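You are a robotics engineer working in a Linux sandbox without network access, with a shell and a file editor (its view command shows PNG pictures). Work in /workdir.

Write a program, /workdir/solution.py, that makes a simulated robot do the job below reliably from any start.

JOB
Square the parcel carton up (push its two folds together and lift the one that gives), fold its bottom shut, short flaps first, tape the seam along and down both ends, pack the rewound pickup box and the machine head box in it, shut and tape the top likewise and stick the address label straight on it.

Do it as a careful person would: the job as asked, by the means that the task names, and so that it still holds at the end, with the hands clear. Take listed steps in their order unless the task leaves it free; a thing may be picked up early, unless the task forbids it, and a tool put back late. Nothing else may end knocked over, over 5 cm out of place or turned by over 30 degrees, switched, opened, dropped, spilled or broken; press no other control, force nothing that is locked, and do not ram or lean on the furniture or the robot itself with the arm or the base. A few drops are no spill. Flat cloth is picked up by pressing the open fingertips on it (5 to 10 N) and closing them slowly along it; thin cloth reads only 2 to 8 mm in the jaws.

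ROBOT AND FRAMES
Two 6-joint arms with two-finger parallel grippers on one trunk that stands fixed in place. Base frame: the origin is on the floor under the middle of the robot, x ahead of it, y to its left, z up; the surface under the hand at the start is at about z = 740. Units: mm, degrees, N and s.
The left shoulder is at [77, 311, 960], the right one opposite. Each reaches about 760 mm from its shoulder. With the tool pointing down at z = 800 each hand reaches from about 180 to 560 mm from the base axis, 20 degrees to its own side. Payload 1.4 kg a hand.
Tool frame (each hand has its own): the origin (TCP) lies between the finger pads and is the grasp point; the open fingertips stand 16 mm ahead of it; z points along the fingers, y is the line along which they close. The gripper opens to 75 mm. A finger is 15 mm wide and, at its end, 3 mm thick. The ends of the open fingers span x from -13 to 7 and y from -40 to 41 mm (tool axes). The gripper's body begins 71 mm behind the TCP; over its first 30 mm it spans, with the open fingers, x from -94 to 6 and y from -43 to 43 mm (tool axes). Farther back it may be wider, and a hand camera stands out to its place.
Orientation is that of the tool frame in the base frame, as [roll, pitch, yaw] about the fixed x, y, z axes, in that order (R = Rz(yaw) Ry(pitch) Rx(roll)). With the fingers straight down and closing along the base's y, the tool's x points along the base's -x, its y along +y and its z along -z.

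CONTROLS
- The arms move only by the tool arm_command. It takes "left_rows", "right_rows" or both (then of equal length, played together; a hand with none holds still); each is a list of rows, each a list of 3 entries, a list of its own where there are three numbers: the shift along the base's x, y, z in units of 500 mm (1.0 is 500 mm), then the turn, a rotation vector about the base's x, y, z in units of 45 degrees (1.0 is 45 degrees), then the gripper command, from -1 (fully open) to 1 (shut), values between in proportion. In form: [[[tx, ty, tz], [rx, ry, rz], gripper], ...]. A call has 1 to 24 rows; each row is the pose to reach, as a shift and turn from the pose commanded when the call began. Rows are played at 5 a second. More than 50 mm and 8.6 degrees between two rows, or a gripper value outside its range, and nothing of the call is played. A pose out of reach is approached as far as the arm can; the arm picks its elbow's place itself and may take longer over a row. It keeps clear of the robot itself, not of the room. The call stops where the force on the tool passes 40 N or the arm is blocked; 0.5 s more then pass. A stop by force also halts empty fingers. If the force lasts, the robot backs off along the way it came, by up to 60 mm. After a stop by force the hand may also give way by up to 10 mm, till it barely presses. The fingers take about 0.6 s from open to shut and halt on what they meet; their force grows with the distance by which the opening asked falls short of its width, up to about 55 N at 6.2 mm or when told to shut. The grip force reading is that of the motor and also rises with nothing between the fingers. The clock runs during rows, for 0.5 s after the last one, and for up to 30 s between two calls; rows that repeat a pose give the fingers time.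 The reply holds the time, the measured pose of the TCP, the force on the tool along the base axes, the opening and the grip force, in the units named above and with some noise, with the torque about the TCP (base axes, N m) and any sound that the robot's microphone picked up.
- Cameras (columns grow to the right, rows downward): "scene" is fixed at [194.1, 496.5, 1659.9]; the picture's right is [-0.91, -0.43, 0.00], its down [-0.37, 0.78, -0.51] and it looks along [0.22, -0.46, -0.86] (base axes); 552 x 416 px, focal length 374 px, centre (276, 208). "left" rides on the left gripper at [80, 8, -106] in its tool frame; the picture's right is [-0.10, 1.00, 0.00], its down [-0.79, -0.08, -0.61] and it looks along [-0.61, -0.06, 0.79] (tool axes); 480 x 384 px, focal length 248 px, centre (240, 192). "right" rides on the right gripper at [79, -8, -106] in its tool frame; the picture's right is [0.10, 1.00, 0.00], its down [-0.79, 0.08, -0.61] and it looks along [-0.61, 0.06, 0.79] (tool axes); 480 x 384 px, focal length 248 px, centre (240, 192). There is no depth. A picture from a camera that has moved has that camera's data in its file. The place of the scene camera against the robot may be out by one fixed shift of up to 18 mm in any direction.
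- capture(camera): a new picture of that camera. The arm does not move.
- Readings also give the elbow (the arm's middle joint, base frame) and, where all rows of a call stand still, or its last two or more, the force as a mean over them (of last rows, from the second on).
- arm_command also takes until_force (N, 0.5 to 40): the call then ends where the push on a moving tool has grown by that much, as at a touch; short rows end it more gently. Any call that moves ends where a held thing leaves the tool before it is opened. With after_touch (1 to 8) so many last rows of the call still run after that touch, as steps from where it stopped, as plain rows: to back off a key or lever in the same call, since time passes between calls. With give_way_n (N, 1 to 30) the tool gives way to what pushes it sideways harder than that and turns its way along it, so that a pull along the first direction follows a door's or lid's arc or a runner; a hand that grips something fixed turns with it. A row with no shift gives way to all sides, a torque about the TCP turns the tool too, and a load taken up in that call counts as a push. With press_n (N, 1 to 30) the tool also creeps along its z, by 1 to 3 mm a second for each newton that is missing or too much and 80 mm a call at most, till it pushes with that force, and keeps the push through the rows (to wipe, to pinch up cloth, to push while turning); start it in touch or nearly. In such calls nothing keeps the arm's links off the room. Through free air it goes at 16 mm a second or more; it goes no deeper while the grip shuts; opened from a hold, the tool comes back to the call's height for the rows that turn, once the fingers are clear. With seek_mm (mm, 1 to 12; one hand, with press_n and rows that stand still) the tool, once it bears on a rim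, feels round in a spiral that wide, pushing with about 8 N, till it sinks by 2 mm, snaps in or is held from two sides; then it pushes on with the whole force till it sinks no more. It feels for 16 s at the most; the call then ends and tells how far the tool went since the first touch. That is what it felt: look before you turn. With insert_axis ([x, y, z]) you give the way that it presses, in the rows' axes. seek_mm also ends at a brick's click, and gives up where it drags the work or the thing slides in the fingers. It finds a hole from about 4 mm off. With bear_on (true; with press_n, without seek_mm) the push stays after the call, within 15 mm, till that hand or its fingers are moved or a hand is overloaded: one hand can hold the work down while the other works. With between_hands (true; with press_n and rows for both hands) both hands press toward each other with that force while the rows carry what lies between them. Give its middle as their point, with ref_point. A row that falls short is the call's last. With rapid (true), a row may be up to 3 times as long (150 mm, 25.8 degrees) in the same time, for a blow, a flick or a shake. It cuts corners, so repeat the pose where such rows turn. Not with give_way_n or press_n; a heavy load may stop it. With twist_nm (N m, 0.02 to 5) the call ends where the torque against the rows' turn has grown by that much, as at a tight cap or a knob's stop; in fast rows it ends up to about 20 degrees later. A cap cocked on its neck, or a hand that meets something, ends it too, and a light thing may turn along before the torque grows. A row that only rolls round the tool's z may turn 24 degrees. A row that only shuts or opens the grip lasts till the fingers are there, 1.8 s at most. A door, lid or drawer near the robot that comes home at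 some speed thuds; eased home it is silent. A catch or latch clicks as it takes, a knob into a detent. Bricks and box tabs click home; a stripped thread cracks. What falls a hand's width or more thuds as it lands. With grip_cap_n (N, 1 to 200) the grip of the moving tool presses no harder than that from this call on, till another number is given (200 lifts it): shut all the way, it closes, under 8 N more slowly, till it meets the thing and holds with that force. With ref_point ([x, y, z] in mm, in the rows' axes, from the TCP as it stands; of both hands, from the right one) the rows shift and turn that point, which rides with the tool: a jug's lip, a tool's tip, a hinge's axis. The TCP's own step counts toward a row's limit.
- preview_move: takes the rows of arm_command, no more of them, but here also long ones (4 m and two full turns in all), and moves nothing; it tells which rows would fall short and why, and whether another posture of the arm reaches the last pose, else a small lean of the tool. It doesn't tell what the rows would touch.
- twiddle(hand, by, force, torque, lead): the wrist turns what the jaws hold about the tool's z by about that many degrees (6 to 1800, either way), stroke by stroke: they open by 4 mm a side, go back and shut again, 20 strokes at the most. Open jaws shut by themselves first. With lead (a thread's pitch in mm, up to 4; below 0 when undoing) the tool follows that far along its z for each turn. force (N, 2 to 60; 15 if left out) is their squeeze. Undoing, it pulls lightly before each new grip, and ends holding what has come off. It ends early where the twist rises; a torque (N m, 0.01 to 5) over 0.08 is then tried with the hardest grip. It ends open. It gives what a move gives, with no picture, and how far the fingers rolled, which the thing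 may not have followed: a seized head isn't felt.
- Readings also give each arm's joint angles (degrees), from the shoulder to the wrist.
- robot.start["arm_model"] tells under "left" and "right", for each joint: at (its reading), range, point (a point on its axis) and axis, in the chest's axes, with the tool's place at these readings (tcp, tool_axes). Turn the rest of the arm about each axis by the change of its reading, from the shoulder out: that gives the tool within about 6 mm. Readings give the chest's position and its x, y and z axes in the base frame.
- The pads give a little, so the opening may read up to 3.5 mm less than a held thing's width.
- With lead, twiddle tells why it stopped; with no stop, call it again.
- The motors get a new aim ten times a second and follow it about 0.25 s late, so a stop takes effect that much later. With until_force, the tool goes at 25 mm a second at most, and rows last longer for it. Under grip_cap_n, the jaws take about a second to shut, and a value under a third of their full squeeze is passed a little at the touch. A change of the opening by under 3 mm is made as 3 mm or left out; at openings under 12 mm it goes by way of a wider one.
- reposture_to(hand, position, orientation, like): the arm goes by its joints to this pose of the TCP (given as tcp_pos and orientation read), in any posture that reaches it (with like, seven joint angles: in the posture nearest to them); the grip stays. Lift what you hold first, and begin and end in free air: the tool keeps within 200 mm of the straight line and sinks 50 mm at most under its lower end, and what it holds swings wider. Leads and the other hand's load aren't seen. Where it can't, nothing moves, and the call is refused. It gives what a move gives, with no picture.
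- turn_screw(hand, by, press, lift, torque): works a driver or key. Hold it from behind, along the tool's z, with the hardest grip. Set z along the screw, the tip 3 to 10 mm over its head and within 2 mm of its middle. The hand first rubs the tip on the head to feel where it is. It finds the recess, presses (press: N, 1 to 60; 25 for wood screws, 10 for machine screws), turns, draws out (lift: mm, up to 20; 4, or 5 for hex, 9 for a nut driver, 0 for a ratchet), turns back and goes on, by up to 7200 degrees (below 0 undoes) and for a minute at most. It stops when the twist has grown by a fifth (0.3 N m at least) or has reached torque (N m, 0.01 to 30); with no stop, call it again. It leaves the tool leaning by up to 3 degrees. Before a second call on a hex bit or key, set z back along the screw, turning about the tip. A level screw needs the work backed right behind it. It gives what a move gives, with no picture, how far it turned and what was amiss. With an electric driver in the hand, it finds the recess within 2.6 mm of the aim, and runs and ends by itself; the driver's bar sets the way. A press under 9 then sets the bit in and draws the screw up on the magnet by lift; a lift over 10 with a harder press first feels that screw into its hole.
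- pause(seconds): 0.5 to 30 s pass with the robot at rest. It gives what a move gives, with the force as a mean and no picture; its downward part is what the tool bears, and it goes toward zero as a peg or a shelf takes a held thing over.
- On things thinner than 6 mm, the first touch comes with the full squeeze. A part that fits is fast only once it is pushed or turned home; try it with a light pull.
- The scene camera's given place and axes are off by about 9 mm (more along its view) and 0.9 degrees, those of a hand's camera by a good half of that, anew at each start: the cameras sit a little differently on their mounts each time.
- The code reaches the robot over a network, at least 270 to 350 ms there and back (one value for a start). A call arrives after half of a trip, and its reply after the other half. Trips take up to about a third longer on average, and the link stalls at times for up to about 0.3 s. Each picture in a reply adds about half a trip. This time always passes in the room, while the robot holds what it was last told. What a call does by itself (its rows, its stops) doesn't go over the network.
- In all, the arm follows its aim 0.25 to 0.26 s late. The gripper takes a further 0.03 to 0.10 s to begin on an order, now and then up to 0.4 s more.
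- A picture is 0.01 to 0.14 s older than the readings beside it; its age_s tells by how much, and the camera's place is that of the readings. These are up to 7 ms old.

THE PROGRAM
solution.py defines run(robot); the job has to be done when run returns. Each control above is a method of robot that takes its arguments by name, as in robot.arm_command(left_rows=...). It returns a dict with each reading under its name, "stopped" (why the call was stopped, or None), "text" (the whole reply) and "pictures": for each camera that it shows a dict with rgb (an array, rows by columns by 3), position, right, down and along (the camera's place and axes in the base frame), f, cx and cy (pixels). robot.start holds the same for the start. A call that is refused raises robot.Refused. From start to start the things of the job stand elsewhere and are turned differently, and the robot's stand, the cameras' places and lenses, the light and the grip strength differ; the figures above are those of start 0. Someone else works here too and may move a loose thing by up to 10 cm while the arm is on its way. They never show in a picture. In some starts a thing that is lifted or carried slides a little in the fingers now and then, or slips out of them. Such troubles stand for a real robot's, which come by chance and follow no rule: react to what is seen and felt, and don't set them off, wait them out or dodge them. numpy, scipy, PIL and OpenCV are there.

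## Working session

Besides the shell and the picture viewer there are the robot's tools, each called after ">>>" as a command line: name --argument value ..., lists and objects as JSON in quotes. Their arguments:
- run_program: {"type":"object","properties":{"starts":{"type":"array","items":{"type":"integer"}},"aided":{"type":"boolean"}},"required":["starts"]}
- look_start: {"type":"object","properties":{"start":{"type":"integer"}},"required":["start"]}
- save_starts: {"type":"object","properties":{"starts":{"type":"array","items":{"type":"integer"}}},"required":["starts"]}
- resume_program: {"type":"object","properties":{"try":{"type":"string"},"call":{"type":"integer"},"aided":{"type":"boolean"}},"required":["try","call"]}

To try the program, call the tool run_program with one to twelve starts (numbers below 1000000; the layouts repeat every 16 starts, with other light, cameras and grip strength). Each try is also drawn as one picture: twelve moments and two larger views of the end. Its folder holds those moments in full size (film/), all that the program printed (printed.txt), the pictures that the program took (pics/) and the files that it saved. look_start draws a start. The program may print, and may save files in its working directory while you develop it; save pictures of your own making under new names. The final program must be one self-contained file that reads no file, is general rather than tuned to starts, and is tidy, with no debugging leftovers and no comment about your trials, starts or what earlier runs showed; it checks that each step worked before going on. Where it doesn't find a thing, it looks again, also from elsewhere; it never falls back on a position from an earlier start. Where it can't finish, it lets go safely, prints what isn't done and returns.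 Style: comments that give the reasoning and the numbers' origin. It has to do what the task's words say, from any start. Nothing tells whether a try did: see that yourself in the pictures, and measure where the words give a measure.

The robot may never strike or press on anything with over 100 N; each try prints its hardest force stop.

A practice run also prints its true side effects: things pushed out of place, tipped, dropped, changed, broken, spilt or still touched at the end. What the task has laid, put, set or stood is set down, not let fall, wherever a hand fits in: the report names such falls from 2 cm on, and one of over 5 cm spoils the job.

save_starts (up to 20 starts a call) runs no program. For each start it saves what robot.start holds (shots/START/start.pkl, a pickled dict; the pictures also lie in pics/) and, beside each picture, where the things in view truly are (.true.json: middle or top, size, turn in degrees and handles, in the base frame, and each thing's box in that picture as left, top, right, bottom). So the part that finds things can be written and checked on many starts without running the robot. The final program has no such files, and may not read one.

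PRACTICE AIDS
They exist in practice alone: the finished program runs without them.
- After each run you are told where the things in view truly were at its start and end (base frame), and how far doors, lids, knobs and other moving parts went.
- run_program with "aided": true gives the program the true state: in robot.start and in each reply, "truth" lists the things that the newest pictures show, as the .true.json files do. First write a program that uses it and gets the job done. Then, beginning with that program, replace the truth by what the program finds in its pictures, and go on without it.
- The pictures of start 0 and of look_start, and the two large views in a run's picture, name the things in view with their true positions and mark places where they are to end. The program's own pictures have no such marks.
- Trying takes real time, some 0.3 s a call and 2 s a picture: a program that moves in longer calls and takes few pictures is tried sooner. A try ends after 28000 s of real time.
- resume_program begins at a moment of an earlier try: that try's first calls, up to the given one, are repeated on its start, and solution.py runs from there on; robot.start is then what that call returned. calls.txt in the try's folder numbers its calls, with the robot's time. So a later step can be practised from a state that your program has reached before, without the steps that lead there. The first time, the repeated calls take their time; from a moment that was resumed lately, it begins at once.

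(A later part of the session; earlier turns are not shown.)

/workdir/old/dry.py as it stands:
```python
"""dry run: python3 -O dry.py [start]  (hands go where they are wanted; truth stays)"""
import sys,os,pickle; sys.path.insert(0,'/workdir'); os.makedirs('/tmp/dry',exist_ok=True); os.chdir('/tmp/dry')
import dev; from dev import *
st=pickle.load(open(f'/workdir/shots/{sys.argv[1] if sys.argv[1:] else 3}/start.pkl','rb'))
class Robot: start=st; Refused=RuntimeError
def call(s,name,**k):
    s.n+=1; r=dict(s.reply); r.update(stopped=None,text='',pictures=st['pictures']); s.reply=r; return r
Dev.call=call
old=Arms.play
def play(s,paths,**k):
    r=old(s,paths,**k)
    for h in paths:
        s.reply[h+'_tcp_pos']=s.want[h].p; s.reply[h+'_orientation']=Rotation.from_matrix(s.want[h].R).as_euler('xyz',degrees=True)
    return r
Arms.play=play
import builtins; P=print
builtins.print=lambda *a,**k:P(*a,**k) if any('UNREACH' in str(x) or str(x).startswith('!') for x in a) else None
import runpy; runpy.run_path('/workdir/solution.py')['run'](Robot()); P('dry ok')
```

```bash
cd /workdir; ls; wc -l core.py job.py aided.py dry.py; cat core.py
```

```text
__pycache__
aided.py
core.py
dev.py
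dry.py
ex.py
gun.py
job.py
kin.py
known
lay.py
lib.py
old
pics
runs
scan.py
shots
show.sh
solution.py
sq.py
start0
sv.py
t.py
t2.py
t3.py
t4.py
tab.py
tools.py
v
  411 core.py
  872 job.py
  111 aided.py
   33 dry.py
 1427 total
import functools
import itertools
import re
from collections import namedtuple

import cv2
import numpy as np
from scipy.optimize import least_squares
from scipy.sparse.csgraph import dijkstra
from scipy.spatial.transform import Rotation


# ---------------------------------------------------------------- geometry

def V(*a):
    return np.array(a, float)


X, Y, Z = np.eye(3)
HANDS = ('left', 'right')
TABLE = 740.0


def unit(v):
    return np.asarray(v, float) / np.linalg.norm(v)


def sin(deg):
    return np.sin(np.radians(deg))


def cos(deg):
    return np.cos(np.radians(deg))


def exp(turn):
    """Rotation matrix of a rotation vector in degrees."""
    return cv2.Rodrigues(np.radians(turn))[0]


def log(R):
    return np.degrees(Rotation.from_matrix(R).as_rotvec())


def Rz(deg):
    return exp(Z * deg)


def heading(deg):
    return V(cos(deg), sin(deg), 0)


def azimuth(v):
    return np.degrees(np.arctan2(v[1], v[0]))


def wrap(deg, period=360):
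    return (deg + period / 2) % period - period / 2


def cross(a, b):
    return V(a[1] * b[2] - a[2] * b[1], a[2] * b[0] - a[0] * b[2], a[0] * b[1] - a[1] * b[0])


def frame(z, x):
    """Axes with this z, and x as near to the given one as can be."""
    z = unit(z)
    x = unit(x - z * (x @ z))
    return np.array([x, cross(z, x), z]).T


def blend(A, B, t):
    return exp(log(B @ A.T) * t) @ A


DOWN = frame(-Z, -X)


def tool(az, tilt, roll=0):
    """Fingers leaning by tilt from straight down toward az; at roll 0 the camera trails."""
    return Rz(az) @ exp(-Y * tilt) @ DOWN @ Rz(roll)


Box = namedtuple('Box', 'c R size')


def box_distance(P, box):
    d = np.abs((P - box.c) @ box.R) - np.asarray(box.size) / 2
    return np.linalg.norm(np.maximum(d, 0), axis=-1) + np.minimum(d.max(-1), 0)


# ---------------------------------------------------------------- the arms

# Link lengths and joint ranges as robot.start["arm_model"] gives them.
BASE = {'left': V(60, 300, 960), 'right': V(60, -300, 960)}
UPPER, FORE, WRIST, CRANK = 264.0, 252.2, 74.0, 13.76
HAND = V(44, 0, 166.3)
Q_MIN, Q_MAX = V(-140, -88, 2, -88, -88, -118), V(140, 118, 175, 88, 88, 118)
# Each joint is a spring (N m/rad): torque reading over deflection.
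STIFFNESS = V(80, 80, 80, 10, 10, 10)
TIP = V(0, 0, 16)


def ik(hand, p, R):
    """Joint angles, least margin to a limit (degrees) and points along the links; takes stacks."""
    W = p - R @ HAND - BASE[hand]
    a = np.arctan2(W[..., 1], W[..., 0])
    ca, sa = np.cos(a), np.sin(a)

    def in_plane(v):
        return ca * v[..., 0] + sa * v[..., 1], ca * v[..., 1] - sa * v[..., 0], v[..., 2]

    def point(r, z):
        return BASE[hand] + np.stack([(20 + r) * ca, (20 + r) * sa, z], -1)

    zx, zy, zz = in_plane(R[..., 2])
    xx, xy, xz = in_plane(R[..., 0])
    yaw, pitch = np.arcsin(np.clip(zy, -1, 1)), np.arctan2(-zz, zx)
    cp, sp = np.cos(pitch), np.sin(pitch)
    roll = np.arctan2(np.cos(yaw) * xy - np.sin(yaw) * (xx * cp - xz * sp), -xx * sp - xz * cp)
    r, z = np.hypot(W[..., 0], W[..., 1]) - 20 - WRIST * cp, W[..., 2] + WRIST * sp
    d = np.hypot(r, z)
    bend = np.arccos(np.clip((d * d - UPPER ** 2 - FORE ** 2) / (2 * UPPER * FORE), -1, 1))
    j2 = np.arctan2(r, z) - np.arctan2(FORE * np.sin(bend), UPPER + FORE * np.cos(bend))
    j3 = bend + np.radians(CRANK)
    q = np.degrees(np.stack([a, j2, j3, pitch + np.pi / 2 - j2 - j3, yaw, roll], -1))
    margin = np.minimum(np.minimum(q - Q_MIN, Q_MAX - q).min(-1), (UPPER + FORE - d) / 2)
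    elbow, wrist, last = point(UPPER * np.sin(j2), UPPER * np.cos(j2)), point(r, z), W + BASE[hand]
    motor = last + 55 * np.stack([sp * ca, sp * sa, cp], -1)
    links = np.stack([elbow, .67 * elbow + .33 * wrist, .33 * elbow + .67 * wrist, wrist, last, motor], -2)
    return q, margin, links


def fk(hand, q):
    """TCP and axes at these joint angles; takes stacks."""
    a, j2, j3, j4, yaw, roll = np.moveaxis(q, -1, 0)[..., None]
    fore, pitch = j2 + j3 - CRANK, j2 + j3 + j4 - 90
    out, side = cos(a) * X + sin(a) * Y, cos(a) * Y - sin(a) * X
    ahead, below = cos(pitch) * out - sin(pitch) * Z, -sin(pitch) * out - cos(pitch) * Z
    last = (BASE[hand] + out * (20 + UPPER * sin(j2) + FORE * sin(fore))
            + Z * (UPPER * cos(j2) + FORE * cos(fore)) + WRIST * ahead)
    z, y = cos(yaw) * ahead + sin(yaw) * side, cos(yaw) * side - sin(yaw) * ahead
    x = cos(roll) * below + sin(roll) * y
    R = np.stack([x, np.cross(z, x), z], -1)
    return last + R @ HAND, R


def jacobian(hand, q):
    """Rows: the TCP's shift (m) and turn (rad) for one radian of each joint."""
    p, R = fk(hand, q)
    A, pitch = Rz(q[0]), q[1] + q[2] + q[3] - 90
    shoulder = BASE[hand] + 20 * A[:, 0]
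    elbow = shoulder + A @ V(sin(q[1]), 0, cos(q[1])) * UPPER
    last = p - R @ HAND
    wrist = last - A @ V(cos(pitch), 0, -sin(pitch)) * WRIST
    axes = np.array([Z, A[:, 1], A[:, 1], A[:, 1], A @ V(sin(pitch), 0, cos(pitch)), R[:, 2]])
    points = np.array([BASE[hand], shoulder, elbow, wrist, last, last])
    return np.vstack([np.cross(axes, p - points).T / 1000, axes.T])


def wrench(force, arm=0 * Z):
    """Force (N) and torque (N m) about the TCP, for a force that acts arm (mm) away from it."""
    return np.concatenate([force, cross(arm, force) / 1000])


@functools.lru_cache(None)
def hand_points(hand, opening):
    """Balls (middles in tool axes, radii) that cover the fin-shaped fingers, body and camera."""
    balls = []
    for side in (-1, 1):
        for z, x0, x1, thick in [(15, -7, 6, 3), (0, -17, 7, 4), (-18, -32, 8, 7), (-38, -50, 10, 14),
                                 (-50, -68, 11, 18), (-60, -92, 12, 21), (-70, -92, 12, 21)]:
            for x in np.linspace(x0, x1, 2 + int((x1 - x0) / 30)):
                balls += [(x, side * opening / 2, z, 0), (x, side * (opening / 2 + thick), z, 0)]
    balls += [(x, y, z, 0) for x in (-90, -44, 6) for y in (-43, 0, 43) for z in (-71, -85)]
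    balls += [(-44, 0, -105, 30), (-44, 0, -135, 30), (-72, 0, -95, 18), (10, 0, -110, 8),
              (45, 0, -110, 8), (82, 8 if hand == 'left' else -8, -108, 18)]
    balls = np.array(balls, float)
    return balls[:, :3], balls[:, 3]


def arm_balls(hand, p, R, opening):
    """Balls that cover hand and arm at these poses, their radii, and the joint margin."""
    _, margin, links = ik(hand, p, R)
    P, radii = hand_points(hand, opening)
    P = p[..., None, :] + P @ np.swapaxes(R, -1, -2)
    return np.concatenate([P, links], -2), np.r_[radii, 45, 38, 38, 42, 35, 36], margin


# The robot's own platform and mast, measured in the scene camera's pictures.
BODY = [Box(V(40, 0, 873), np.eye(3), (250, 850, 50)), Box(V(-40, 0, 1300), np.eye(3), (70, 70, 850)),
        *[Box(base - Z * 25, np.eye(3), (130, 130, 110)) for base in BASE.values()]]


def clearance(P, radii, boxes, floor=TABLE):
    """Least distance of each set of balls from the table and the boxes."""
    d = (P[..., 2] - radii).min(-1) - floor
    for box in boxes:
        d = np.minimum(d, (box_distance(P, box) - radii).min(-1))
    return d


def arm_boxes(hand, p, R, opening):
    """The arm as an obstacle for the other one."""
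    links = ik(hand, p, R)[2]
    boxes = [Box(p + R @ V(*c), R, size) for c, size in
             [((-5, 0, -4), (26, opening + 12, 40)), ((-21, 0, -34), (62, opening + 28, 22)),
              ((-41, 0, -58), (104, opening + 42, 28)), ((-44, 0, -85), (100, 86, 30)),
              ((-44, 0, -135), (64, 64, 70)), ((50, 0, -108), (100, 44, 36))]]
    for a, b in (BASE[hand], links[0]), (links[0], links[3]), (links[3], links[4]), (links[4], links[5]):
        boxes.append(Box((a + b) / 2, frame(b - a, V(.3, .5, .8)), (76, 76, np.linalg.norm(b - a) + 60)))
    return boxes


def find_route(hand, start, goal, opening, boxes, held=None, wanted=25):
    """Joint angles along a free way between two postures, or None. A roadmap is searched, and
    only the legs of the shortest way are checked. Near its ends the way may be as tight as they are."""
    def room(q):
        p, R = fk(hand, q)
        P, radii, margin = arm_balls(hand, p, R, opening)
        if held is not None:
            P = np.concatenate([P, p[:, None] + held[0] @ np.swapaxes(R, 1, 2)], 1)
            radii = np.r_[radii, held[1]]
        return np.where(margin > min(3, tightest), clearance(P, radii, boxes), -99), p

    def leg(a, b):
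        return a + (b - a) * np.linspace(0, 1, 2 + int(np.abs(b - a) @ lever / 22))[:, None]

    def free(q):
        d, p = room(q)
        near = [e - 2 + .25 * np.linalg.norm(p - at, axis=1) for e, at in zip(ends, places)]
        return d >= np.minimum(wanted, np.minimum(*near))

    lever = V(8, 8, 7, 4, 3, 2)  # about the mm that the hand moves for a degree of each joint
    tightest = min(ik(hand, *fk(hand, q))[1] for q in (start, goal)) - 1
    ends, places = room(np.array([start, goal]))
    random = np.random.default_rng(0)
    for count in 0, 120, 500:
        nodes = [start, goal]
        for q in start, goal:
            p, R = fk(hand, q)
            for back, up in itertools.product((0, 40, 90), (0, 40, 90, 160)):
                nodes.append(ik(hand, p - R[:, 2] * back + Z * up, R)[0])
        t = random.random((count, 1))
        around = start + (goal - start) * t + random.normal(size=(count, 6)) * V(18, 18, 22, 22, 20, 25)
        nodes = np.vstack([nodes, around + V(0, -12, -5, 0, 0, 0)])
        keep = free(nodes) & (nodes > Q_MIN).all(1) & (nodes < Q_MAX).all(1)
        keep[:2] = True
        nodes = nodes[keep]
        cost = np.linalg.norm((nodes[:, None] - nodes) * lever, axis=2) + 40
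        checked = set()
        for _ in range(40 + count):
            length, before = dijkstra(cost, indices=0, return_predecessors=True)
            if not np.isfinite(length[1]):
                break
            route = [1]
            while route[0]:
                route.insert(0, before[route[0]])
            for i, j in zip(route, route[1:]):
                if (i, j) not in checked and not free(leg(nodes[i], nodes[j])).all():
                    cost[i, j] = cost[j, i] = 0
                    break
                checked.add((i, j))
            else:
                return np.vstack([leg(nodes[i], nodes[j])[1:] for i, j in zip(route, route[1:])])
    return None


# A wanted state of a hand: TCP, axes, opening (mm) and the wrench that it is to exert.
Way = namedtuple('Way', 'p R opening push', defaults=(None,) * 4)
FREE = np.zeros(6)


def fill(last, way):
    """What a way leaves out stays as it was."""
    return Way(*(a if b is None else b for a, b in zip(last, way)))


class Arms:
    """Plays wanted poses on the robot. The joints are springs, so a push or a carried weight
    is made by commanding each joint beyond its wanted angle by torque / stiffness."""

    def __init__(self, robot):
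        self.robot, self.reply = robot, robot.start
        self.load = {h: (0.0, 0 * Z) for h in HANDS}
        self.sent = {h: self.pose(h) for h in HANDS}
        self.want = {h: Way(*self.pose(h), 75, FREE) for h in HANDS}

    def call(self, name, **args):
        reply = getattr(self.robot, name)(**args)
        if 'left_tcp_pos' in reply:
            self.reply = reply
        return reply

    def pose(self, hand):
        R = Rotation.from_euler('xyz', self.reply[hand + '_orientation'], degrees=True).as_matrix()
        return np.array(self.reply[hand + '_tcp_pos'], float), R

    def opening(self, hand):
        return self.reply[hand + '_opening']

    def weight(self, hand, R):
        newtons, middle = self.load[hand]
        return wrench(newtons * Z, R @ middle)

    def command(self, hand, way):
        q = ik(hand, way.p, way.R)[0]
        J = jacobian(hand, q)
        bend = J.T @ (way.push + self.weight(hand, way.R)) / STIFFNESS
        # The robot calls an arm blocked once its command lies some 75 mm from it.
        bend *= .06 / max(.06, np.linalg.norm(J[:3] @ bend))
        return fk(hand, np.clip(q + np.degrees(bend), Q_MIN + 1, Q_MAX - 1))

    def line(self, hand, ways, step=35, turn=7, start=None):
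        """Rows along straight lines through these ways; what a way leaves out stays as it was."""
        rows, last = [], start or self.want[hand]
        for way in ways:
            way = fill(last, way)
            spin = log(way.R @ last.R.T)
            n = int(np.ceil(max(1, np.linalg.norm(way.p - last.p) / step, np.linalg.norm(spin) / turn,
                                np.linalg.norm(way.push[:3] - last.push[:3]) / 2.5)))
            for t in np.arange(1, n + 1) / n:
                rows.append(Way(last.p + (way.p - last.p) * t, exp(spin * t) @ last.R, way.opening,
                                last.push + (way.push - last.push) * t))
            last = way
        return rows

    def play(self, paths, **options):
        """Plays rows for one hand or both together; returns why it was stopped, or None."""
        paths = {h: list(itertools.accumulate(rows, fill, initial=self.want[h]))[1:] for h, rows in paths.items()}
        n = max(len(rows) for rows in paths.values())
        steps, last = [], dict(self.sent)
        for i in range(n):
            ways = {h: rows[min(i, len(rows) - 1)] for h, rows in paths.items()}
            poses = {h: self.command(h, way) for h, way in ways.items()}
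            parts = int(np.ceil(max(max(1, np.linalg.norm(p - last[h][0]) / 48,
                                        np.linalg.norm(log(R @ last[h][1].T)) / 8.3)
                                    for h, (p, R) in poses.items())))
            for t in np.arange(1, parts + 1) / parts:
                steps.append({h: (last[h][0] + (p - last[h][0]) * t, blend(last[h][1], R, t), ways[h])
                              for h, (p, R) in poses.items()})
            last.update(poses)
        for i in range(0, len(steps), 24):
            chunk = steps[i:i + 24]
            rows = {h + '_rows': self.rows(h, [(*s[h][:2], s[h][2].opening) for s in chunk]) for h in paths}
            reply = self.call('arm_command', **rows, **options)
            for h in paths:
                self.sent[h], self.want[h] = chunk[-1][h][:2], chunk[-1][h][2]
            if reply['stopped'] or 'as far as the arm can' in reply['text']:
                self.recover(paths)
                return reply['stopped'] or 'out of reach'
        return None

    def rows(self, hand, poses):
        p0, R0 = self.sent[hand]
        return [[((p - p0) / 500).tolist(), (log(R @ R0.T) / 45).tolist(), float(np.clip(1 - opening / 37.5, -1, 1))]
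                for p, R, opening in poses]

    def reaches(self, hand, ways):
        """Asks the robot whether its own guard would let the hand take these ways."""
        commands = [self.command(hand, fill(self.want[hand], way)) for way in ways[:12]]
        start, goal = ik(hand, *self.sent[hand])[0], ik(hand, *commands[0])[0]
        lead = list(zip(*fk(hand, start + (goal - start) * V(.25, .5, .75)[:, None])))
        try:
            text = self.call('preview_move', **{hand + '_rows': self.rows(hand, [(*c, 0) for c in lead + commands])})['text']
        except self.robot.Refused:
            return True
        return not any(int(row) > len(lead) for row in re.findall(r"row (\d+): the arm would meet the robot", text))

    def recover(self, hands):
        """After a stop the commanded pose isn't told, so it is set anew to where the hand is."""
        for h in hands:
            p, R = self.pose(h)
            self.sent[h], self.want[h] = (p, R), Way(p, R, self.want[h].opening, FREE)
            try:
                self.call('reposture_to', hand=h, position=self.reply[h + '_tcp_pos'],
                          orientation=self.reply[h + '_orientation'], like=self.reply[h + '_joint angles'])
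            except self.robot.Refused:
                # The motors' torque then shows it roughly.
                q = ik(h, p, R)[0]
                felt = np.r_[self.reply[h + '_contact_force'], self.reply[h + '_torque']]
                self.sent[h] = fk(h, q - np.degrees(jacobian(h, q).T @ felt / STIFFNESS))

    def move(self, hand, *ways, step=35, turn=7, **options):
        return self.play({hand: self.line(hand, ways, step, turn)}, **options)

    def move_both(self, left, right, step=35, turn=7):
        return self.play({'left': self.line('left', left, step, turn),
                          'right': self.line('right', right, step, turn)})

    def shift(self, hand, by, **options):
        return self.move(hand, Way(self.want[hand].p + by), **options)

    def grip(self, hand, opening, **options):
        way = self.want[hand]._replace(opening=opening)
        return self.play({hand: [way] * 3}, **options)

    def error(self, hand):
        """How far the hand is from where it is wanted: shift (mm) and turn (degrees)."""
        (p, R), want = self.pose(hand), self.want[hand]
        return p - want.p, log(R @ want.R.T)

    def exerted(self, hand, point=TIP):
        """The force (N) that the hand exerts at this point of the tool, from the springs' deflection."""
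        p, R = self.pose(hand)
        q = ik(hand, p, R)[0]
        J = jacobian(hand, q)
        torque = STIFFNESS * np.radians(ik(hand, *self.sent[hand])[0] - q) - J.T @ self.weight(hand, R)
        A = J.T @ np.array([wrench(e, R @ point) for e in np.eye(3)]).T
        friction = V(.8, .8, .8, .15, .15, .15)
        return np.linalg.lstsq(A / friction[:, None], torque / friction, rcond=None)[0]
```

```bash
cd /workdir; sed -n 1,420p job.py
```

```text
from core import *


# ---------------------------------------------------------------- the things

# Carton: half the distances between the walls' middle planes, half the walls' height, a flap.
HALF = V(111.75, 76.75, 50.5)
FLAP, CARD = 76.0, 3.5
SIDES = {'left': X, 'right': -X, 'near': Y, 'far': -Y}
# From the walls' middle down to the table: on the open flaps, and on the shut bottom.
ON_FLAPS, ON_BOTTOM = HALF[2] + FLAP, HALF[2] + CARD
# With the seam at this azimuth the left arm comes along it and the right arm across it.
SEAM = 128


class Carton(namedtuple('Carton', 'c R foot')):
    """Middle of the walls and axes: x along the seam to the left, z out of the end being worked on."""

    def at(self, x, y, z):
        return self.c + self.R @ V(x, y, z)

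    def top(self, x, y, z=0):
        return self.at(x, y, ON_BOTTOM - 1 + z)

    def flap(self, side, angle):
        """Middle of the hinge and axes: y out of the outer face, z up the flap. 90 degrees is shut."""
        n = SIDES[side]
        hinge = n * HALF + Z * (HALF[2] - 4 * abs(n[0]))  # the short flaps fold under the long ones
        up, out = Z * cos(angle) - n * sin(angle), n * cos(angle) + Z * sin(angle)
        return self.at(*hinge), self.R @ np.array([cross(out, up), out, up]).T

    def flap_box(self, side, angle):
        hinge, F = self.flap(side, angle)
        return Box(hinge + F[:, 2] * FLAP / 2, F, (144 if SIDES[side][0] else 214, 12, FLAP))

    def walls(self):
        return [Box(self.at(*(n * (HALF + 4) + Z * (HALF[2] - self.foot) / 2)), self.R,
                    V(227, 157, HALF[2] + self.foot) * (1 - abs(n)) + 12 * abs(n)) for n in SIDES.values()]

    def block(self, flaps=FLAP):
        height = self.foot + HALF[2] + flaps
        return Box(self.at(0, 0, height / 2 - self.foot), self.R, (227, 157, height))

    def pinch(self, side, angle, along, skew, sign, opening=0):
        """A grip on a long flap's faces, 20 mm from its edge."""
        hinge, F = self.flap(side, angle)
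        z = self.R[:, 0] * sin(skew) - F[:, 2] * cos(skew)
        return Way(hinge + F[:, 2] * (FLAP - 20) + self.R[:, 0] * along, frame(z, sign * cross(F[:, 1], z)),
                   opening, FREE)


def tipped(edge, az, tilt, foot):
    """The carton on its way from lying (0) to standing (90), about the edge that it rolls over."""
    R = exp(heading(az) * (tilt - 90)) @ Rz(az)
    return Carton(edge - R @ V(0, HALF[1] + CARD / 2, -foot), R, foot)


# The gun's frame lies in its roller: x from the handle to the nose, y toward the roll, z along the axle.
GUN_PARTS = [((-107, 60, 0), (110, 110, 58)), ((-30, 12, 0), (84, 50, 58)), ((-231, 34.5, 0), (128, 22, 32))]
GUN_BALLS = np.array([(-285, 34.5, 0, 20), (-250, 34.5, 0, 20), (-107, 60, 0, 58), (-50, 15, 0, 32), (0, 0, 0, 28)])
GUN_WEIGHT, GUN_MIDDLE, ROLLER = 4.4, V(-115, 50, 0), 11.0
BOX_WEIGHT = 2.0
GOODS = {'rewound pickup box': V(110, 52, 40), 'machine head box': V(125, 50, 35)}
LABEL = V(114, 76, 0)

Pose = namedtuple('Pose', 'p R')


def within(frame_, inner):
    return Pose(frame_.p + frame_.R @ inner.p, frame_.R @ inner.R)


def inverse(pose):
    return Pose(-pose.p @ pose.R, pose.R.T)


def gun_boxes(gun):
    return [Box(gun.p + gun.R @ V(*c), gun.R, size) for c, size in GUN_PARTS]


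def handle_grip(lean, along, turn):
    """The hand in the gun's frame, its jaws across the handle."""
    return Pose(V(along, 34.5, 0), exp(-Y * lean) @ DOWN @ Rz(turn))


CARRYING, TAPING = handle_grip(10, -212, 0), handle_grip(22, -195, 180)


def box_grip(lean, roll, along, turn):
    """The hand in the frame of a box's top, its jaws across the box."""
    return Pose(heading(turn) * along - Z * 5, tool(turn, lean, roll))


def box_of(name, top):
    return Box(top.p - top.R[:, 2] * GOODS[name][2] / 2, top.R, GOODS[name])


def taping(carton, along, up, tilt):
    """The gun with its roller on the seam's line, its handle rising by tilt toward where it goes."""
    t = carton.R[:, 0]
    return Pose(carton.top(along, 0, up), frame(cross(Z, t), -t * cos(tilt) - Z * sin(tilt)))


def at_tip(point, R, force=0 * Z, opening=0, tip=TIP):
    """The way that brings this point of the tool to a place, where it exerts a force."""
    return Way(point - R @ tip, R, opening, wrench(force, R @ tip))


def backed(way, by, opening=None):
    """The same way, drawn back along the fingers."""
    return Way(way.p - way.R[:, 2] * by, way.R, way.opening if opening is None else opening, FREE)


def raised(way, by, opening=None):
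    return Way(way.p + Z * by, way.R, way.opening if opening is None else opening, FREE)


def grown(boxes, by):
    return [Box(b.c, b.R, np.add(b.size, 2 * by)) for b in boxes]


def grid(*axes):
    return list(itertools.product(*axes))


OTHER = {'left': 'right', 'right': 'left'}


class Trouble(Exception):
    """A step didn't work."""


class Moved(Trouble):
    """A thing isn't where it was."""


class Job(Arms):
    def __init__(self, robot):
        super().__init__(robot)
        self.things = {}  # name: the boxes that it takes up
        self.carries = {h: None for h in HANDS}  # balls round what a hand holds, in its axes
        self.goods = {}
        self.eye = np.array(robot.start['pictures']['scene']['position']) if 'scene' in robot.start['pictures'] else None

    # ------------------------------------------------------------ planning

    def room(self, *skip):
        return BODY + [box for name, boxes in self.things.items() if name not in skip for box in boxes]

    def outline(self, flaps=FLAP):
        """The carton as an obstacle; a sheared one reaches out to one side."""
        box, lean = self.carton.block(flaps), 2 * HALF[1] * cos(self.shear)
        return [Box(box.c - box.R[:, 0] * lean / 2, box.R, np.add(box.size, V(abs(lean) + 10, 10, 10)))]

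    def arm(self, hand, *ways):
        """The arm at these ways, or where it is; the robot's own guard wants 40 mm between the hands."""
        return [box for way in ways or [self.want[hand]] for box in grown(arm_boxes(hand, *way[:3]), 12)]

    def rate(self, hand, paths, boxes, touched=(), held=None):
        """The least of joint margin and clearance along each path. Only the fingertips may come
        near the touched boxes, which are given for all ways of a path at once or for each one."""
        p, R = (np.array([[way[i] for way in path] for path in paths]) for i in (0, 1))
        score = 1.5 * ik(hand, p, R)[1].min(1)
        able = score > 0
        for k, way in enumerate(paths[0]):
            P, radii, _ = arm_balls(hand, p[able, k], R[able, k], way.opening)
            palm = np.r_[hand_points(hand, 0)[0][:, 2] < -30, [True] * 6]
            near = touched[k] if touched and isinstance(touched[0], list) else touched
            gap = np.minimum(clearance(P, radii, boxes, -1e3), clearance(P[:, palm], radii[palm], near) + 4)
            if held is not None:
                load = p[able, k, None] + held[0] @ np.swapaxes(R[able, k], 1, 2)
                gap = np.minimum(gap, clearance(load, held[1], boxes, -1e3))
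            score[able] = np.minimum(score[able], gap)
        return score

    def plan(self, hand, path, options, boxes, touched=(), cost=None, held=None):
        """The option whose path has the most room; beyond 22 mm (15 degrees) only its cost counts."""
        score = self.rate(hand, [path(*option) for option in options], boxes, touched, held)
        merit = (np.minimum(score, 22) + .02 * np.minimum(score, 50) + 3 * np.minimum(score - 4, 0)
                 - [cost(*option) if cost else 0 for option in options])
        ranked = np.argsort(-merit)[:8]
        best = next((i for i in ranked if self.reaches(hand, path(*options[i]))), ranked[0])
        self.planned(hand, path, options[best], score[best])
        return options[best]

    def planned(self, hand, path, option, score):
        if score < -6:
            raise Trouble(f'the {hand} hand finds no room for {path.__name__}')

    def go(self, hand, way, *skip):
        """Through free air, round everything that is known."""
        last = self.want[hand]
        way = fill(last, way)
        ends = [ik(hand, w.p, w.R)[0] for w in (last, way)]
        route = find_route(hand, *ends, max(last.opening, way.opening),
                           self.room(*skip) + self.arm(OTHER[hand]), self.carries[hand])
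        if route is None:
            raise Trouble(f'the {hand} hand finds no free way')
        route = np.vstack([route[1:-1:2], route[-1:]])
        self.play({hand: [Way(p, R, way.opening, FREE) for p, R in zip(*fk(hand, route))]})

    def play(self, paths, **options):
        stopped = super().play(paths, **options)
        if stopped:
            raise Trouble(stopped)

    def against(self, hand, ways, step=8):
        """Plays ways while the other hand, which holds the carton, takes up their level force."""
        rows, hold = self.line(hand, ways, step, 5), self.want[OTHER[hand]]
        holds = [hold._replace(push=hold.push + wrench(-w.push[:3] * V(1, 1, 0), (w.p - hold.p) * V(1, 1, 0)))
                 for w in rows]
        self.play({hand: rows, OTHER[hand]: holds})
        self.want[OTHER[hand]] = hold

    def park(self, hand, *points):
        """Takes a hand out of the way, and out of the scene camera's sight of these points."""
        side, now = 1 if hand == 'left' else -1, ik(hand, *self.want[hand][:2])[0]
        rays = np.array([unit(point - self.eye) for point in points])

        def parking(az, out, up, tilt):
            return [Way(BASE[hand] + heading(side * az) * out + Z * up, tool(side * az, tilt), 75)]

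        def cost(*option):
            way = parking(*option)[0]
            P, radii, _ = arm_balls(hand, way.p, way.R, 75)
            gap = np.linalg.norm(np.cross(P[:, None] - self.eye, rays), axis=-1).min(1) - radii
            return np.maximum(40 - gap, 0).sum() / 10 + np.abs(ik(hand, way.p, way.R)[0] - now).max() / 15

        options = [(az, *rest) for az in range(-10, 81, 10) for rest in [(215, 10, 0), (260, 50, 10)]]
        self.go(hand, parking(*self.plan(hand, parking, options, self.room(), cost=cost))[0])

    # ------------------------------------------------------------ squaring up

    def square_up(self):
        """Pushes the folds together; the right one gives, and is lifted over the left wall's arc."""
        middle, (right, ahead, _) = self.flat.p, self.flat.R.T
        inward = {'left': right, 'right': -right}
        fold = {'left': middle - right * 113 - ahead * 15, 'right': middle + right * 263 - ahead * 15}

        def arc(hand, angle):
            return (right * (cos(angle) - 1) + Z * sin(angle) * .95) * 150 * (hand == 'right')

        def finger(hand, tilt, skew, roll):
            R = tool(azimuth(inward[hand]), tilt, roll)
            return R @ exp(Y * skew)

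        R = {}
        for hand in HANDS:
            def pushing(*option):
                return [at_tip(fold[hand] + Z * 2 + by, finger(hand, *option), inward[hand] * newtons)
                        for by, newtons in [(-inward[hand] * 14, 0), (0, 16), (arc(hand, 45), 4), (arc(hand, 85), 0)]]

            options = grid((18, 24, 30, 36), range(-42, 43, 6), (90, -90))
            option = self.plan(hand, pushing, options, self.room('carton'),
                               cost=lambda tilt, skew, roll: (36 - tilt) / 2 + abs(skew) / 4)
            if hand == 'left':
                widest = 57 + option[0]  # beyond it the rising wall meets the left hand
            R[hand] = finger(hand, *option)
            self.go(hand, at_tip(fold[hand] - inward[hand] * 14 + Z * 45, R[hand]))
        self.confirm('carton')

        def both(*stages, step=8):
            self.move_both(*[[stage(h) for stage in stages] for h in HANDS], step=step)

        def tips():
            return {h: within(Pose(*self.pose(h)), Pose(TIP, np.eye(3))).p for h in HANDS}

        # The table gives the fingertips' height: the right one has to meet the upper layer.
        both(lambda h: at_tip(fold[h] - inward[h] * 14 + Z * 4, R[h]),
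             lambda h: at_tip(fold[h] - inward[h] * 14, R[h], -Z * 4))
        for h, tip in tips().items():
            fold[h][2] = tip[2]
        fold['right'][2] += 6.5

        def pushed(angle, newtons, gap=0, lift=0):
            return lambda h: at_tip(fold[h] + arc(h, angle) - inward[h] * gap, R[h],
                                    inward[h] * newtons + Z * (lift if h == 'right' else -3))

        both(pushed(0, 0, 14), pushed(0, 0, 14))
        fold['right'][2] -= self.error('right')[0][2]
        both(pushed(0, 0), pushed(0, 4), step=5)
        both(pushed(0, 16), pushed(0, 16))
        before = tips()
        self.note('pushed')
        both(*[pushed(angle, 16, lift=3) for angle in (0, 3, 6, 10, 14, 18)])
        self.note('lifted')
        both(*[pushed(angle, newtons, lift=2) for angle, newtons in [(24, 13), (30, 9)]])
        after = tips()
        closer = (before['right'] - before['left'] - after['right'] + after['left']) @ right
        self.note(f'closer {closer:.0f}')
        both(*[pushed(angle, newtons) for angle, newtons in [(38, 6), (46, 4), (58, 3), (70, 3), (widest, 2)]])
        self.note('upright')
        self.shear = widest - 25
        both(pushed(self.shear, 0), pushed(self.shear, 0, 15),
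             lambda h: raised(pushed(self.shear, 0, 35)(h), 50), step=15)
        self.expect_tube()

    def expect_tube(self):
        az = azimuth(-self.flat.R[:, 0])
        self.carton = tipped(self.flat.p + self.flat.R[:, 1] * ON_FLAPS, az, 0, ON_FLAPS)
        self.things['carton'] = self.outline()

    # ------------------------------------------------------------ turning the carton

    def stand_up(self):
        """Lifts the lying carton by its upper flap and stands it on the work spot, that flap's end up."""
        foot, forward = self.carton.foot, heading(SEAM - 90)
        goal = self.spot - forward * (HALF[1] + CARD / 2)

        def sheared(angle):
            """Where the upper wall lies against its square place."""
            return (-self.carton.R[:, 0] * cos(angle) + Z * (sin(angle) - 1)) * 2 * HALF[1]

        def standing_up(along, skew, sign, raised_by, bent, tilts=(0, 25, 50, 70, 90)):
            edge, az = self.carton.at(0, HALF[1] + CARD / 2, -foot), azimuth(self.carton.R[:, 0])
            ways = []
            for tilt in tilts:
                k = np.clip((tilt - 8) / 56, 0, 1)
                lift = np.interp(tilt, (0, 20, 64, 74), (0, 15, 15, 0))
                carton = tipped(edge + (goal - edge) * k + Z * lift, az + (SEAM - az) * k, tilt, foot)
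                ways.append(carton.pinch('far', np.interp(tilt, (0, 70), (-raised_by, bent)), along, skew, sign))
            return ways

        def stand(*option):
            ways = standing_up(*option)
            first = ways[0]._replace(p=ways[0].p + sheared(self.shear))
            level = Way(self.carton.pinch('far', -5, *option[:3]).p + sheared(self.shear), first.R, 75, FREE)
            return [backed(level, 55), level, first, *ways, ways[-1]._replace(p=ways[-1].p + forward * 15 + Z * 25)]

        def cost(along, skew, sign, raised_by, bent):
            return abs(along) / 8 + abs(skew) / 15 + raised_by / 5 + bent / 3

        options = grid((-25, 0, 25), range(-45, 46, 15), (1, -1), (20, 32, 44), (0, 8, 16))
        option = self.plan('right', stand, options, self.room('carton'), cost=cost)
        self.go('right', stand(*option)[0])
        self.confirm('carton')
        before, level, first, square = stand(*option)[:4]
        self.move('right', before, level, first._replace(opening=75), step=12)
        self.grip('right', 0)
        self.note('pinched')
        if abs(self.shear - 90) > 4:
            # Its creases spring back: bent to 130 degrees, the walls come to rest nearly square.
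            self.move('right', *[Way(square.p + sheared(a), push=wrench(-Z * 2))
                                 for a in np.linspace(self.shear, 130, 8)], step=10)
            self.note('overbent')
            self.move('right', *[Way(square.p + sheared(a), push=FREE) for a in (120, 110, 100, 90)], step=10)
        self.load['right'] = 2.0, V(0, 0, 0)
        self.move('right', *standing_up(*option, tilts=range(5, 71, 5)), step=15)
        self.note('hanging')
        self.load['right'] = 0.0, V(0, 0, 0)
        self.move('right', *standing_up(*option, tilts=(74, 78, 82)), step=8)
        # Where the hanging edge has landed isn't known: go on forward and down till the hand sinks no more.
        lowest = standing_up(*option)[-1].p[2]
        for _ in range(10):
            height, way = self.pose('right')[0][2], self.want['right']
            p = way.p + forward * 11
            p[2] = max(p[2] - 10, height - 14)
            self.move('right', Way(p), step=6)
            self.note('landing')
            if height - self.pose('right')[0][2] < 3 and height < lowest + 14:
                break
        self.move('right', Way(self.pose('right')[0] - forward * 10))
        self.grip('right', 50)
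        self.move('right', raised(self.want['right'], 25), backed(raised(self.want['right'], 25), 25), step=20)
        self.carton, self.shear = tipped(goal, SEAM, 90, foot), 90
        self.things['carton'] = [self.carton.block()]

    def swing(self, az):
        """Turns the carton to the right on the table: pushed at its left end, it pivots on the right one."""
        carton = self.carton
        turn, pivot = az - azimuth(carton.R[:, 0]), carton.top(-105, 0)
        contact = carton.top(92, HALF[1] + CARD / 2 + 3, -22) - pivot

        def swinging(skew, tilt, roll):
            return [at_tip(pivot + Rz(angle) @ contact, tool(az - 80 + skew, tilt, roll))
                    for angle in np.linspace(7, turn, 5)]

        option = self.plan('right', swinging, grid((-30, 0, 30), (20, 30, 40), (-90, 0, 90)), self.room('carton'),
                           [[carton.block(CARD)]] + [[]] * 4, lambda skew, tilt, roll: abs(skew) / 10 + abs(tilt - 30) / 5)
        ways = swinging(*option)
        self.go('right', raised(ways[0], 40))
        self.move('right', *ways, step=9)
        self.move('right', backed(ways[-2], 10), raised(ways[-2], 50), step=20)
        self.carton = Carton(carton.c + (Rz(turn) - np.eye(3)) @ (carton.c - pivot), Rz(az), carton.foot)
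        self.things['carton'] = grown([self.carton.block(CARD)], 10)

    def roll_over(self):
        """Lays the carton on its far wall. It hangs from two pads on its end walls, near the upper
        near edge, and turns between them by its own weight. Only the pads grip on card, not the
        fingers' backs, so each hand is open and bears with the inner edge of its lower fingertip."""
        carton = self.carton
        az, pivot = azimuth(carton.R[:, 0]), V(0, HALF[1] + CARD / 2 - 22, ON_BOTTOM - 1 - 36)
        last_az, start = 102, carton.at(*pivot)
        edge = self.spot - heading(last_az - 90) * 70
        arm = carton.R.T @ (start - carton.at(0, -HALF[1] - CARD / 2, -ON_FLAPS))

        def landing(angle):
            return edge + Rz(last_az) @ exp(X * angle) @ arm

        high = TABLE + np.linalg.norm(arm) + 18
        stations = [(start, az), (start + Z * 25, az), (V(*start[:2], high) + heading(az - 90) * 30, az),
                    (V(*landing(52)[:2], high), last_az), *[(landing(a), last_az) for a in (62, 72, 81, 90)]]

        def pad(hand, option, station, gap=0, newtons=0, lift=0):
            (swing, roll), (p, az) = option, station
            out = heading(az) * (1 if hand == 'left' else -1)
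            R = exp(heading(az) * swing) @ tool(azimuth(-out), 48, roll)
            return at_tip(p + out * (HALF[0] + CARD / 2 + gap), R, Z * lift - out * newtons, 75,
                          V(0, 37.5 * np.sign(R[:, 1] @ out), 16))

        grips = {}
        for hand in HANDS:
            def rolling(*option):
                return [pad(hand, option, stations[0], 25), *[pad(hand, option, s) for s in stations[::2]],
                        pad(hand, option, stations[-1], 25)]

            grips[hand] = self.plan(hand, rolling, grid(range(-50, 21, 10), (90, -90)), self.room('carton'),
                                    cost=lambda swing, roll: abs(swing + 15) / 10)
            self.go(hand, pad(hand, grips[hand], stations[0], 25))
        self.confirm('carton')
```

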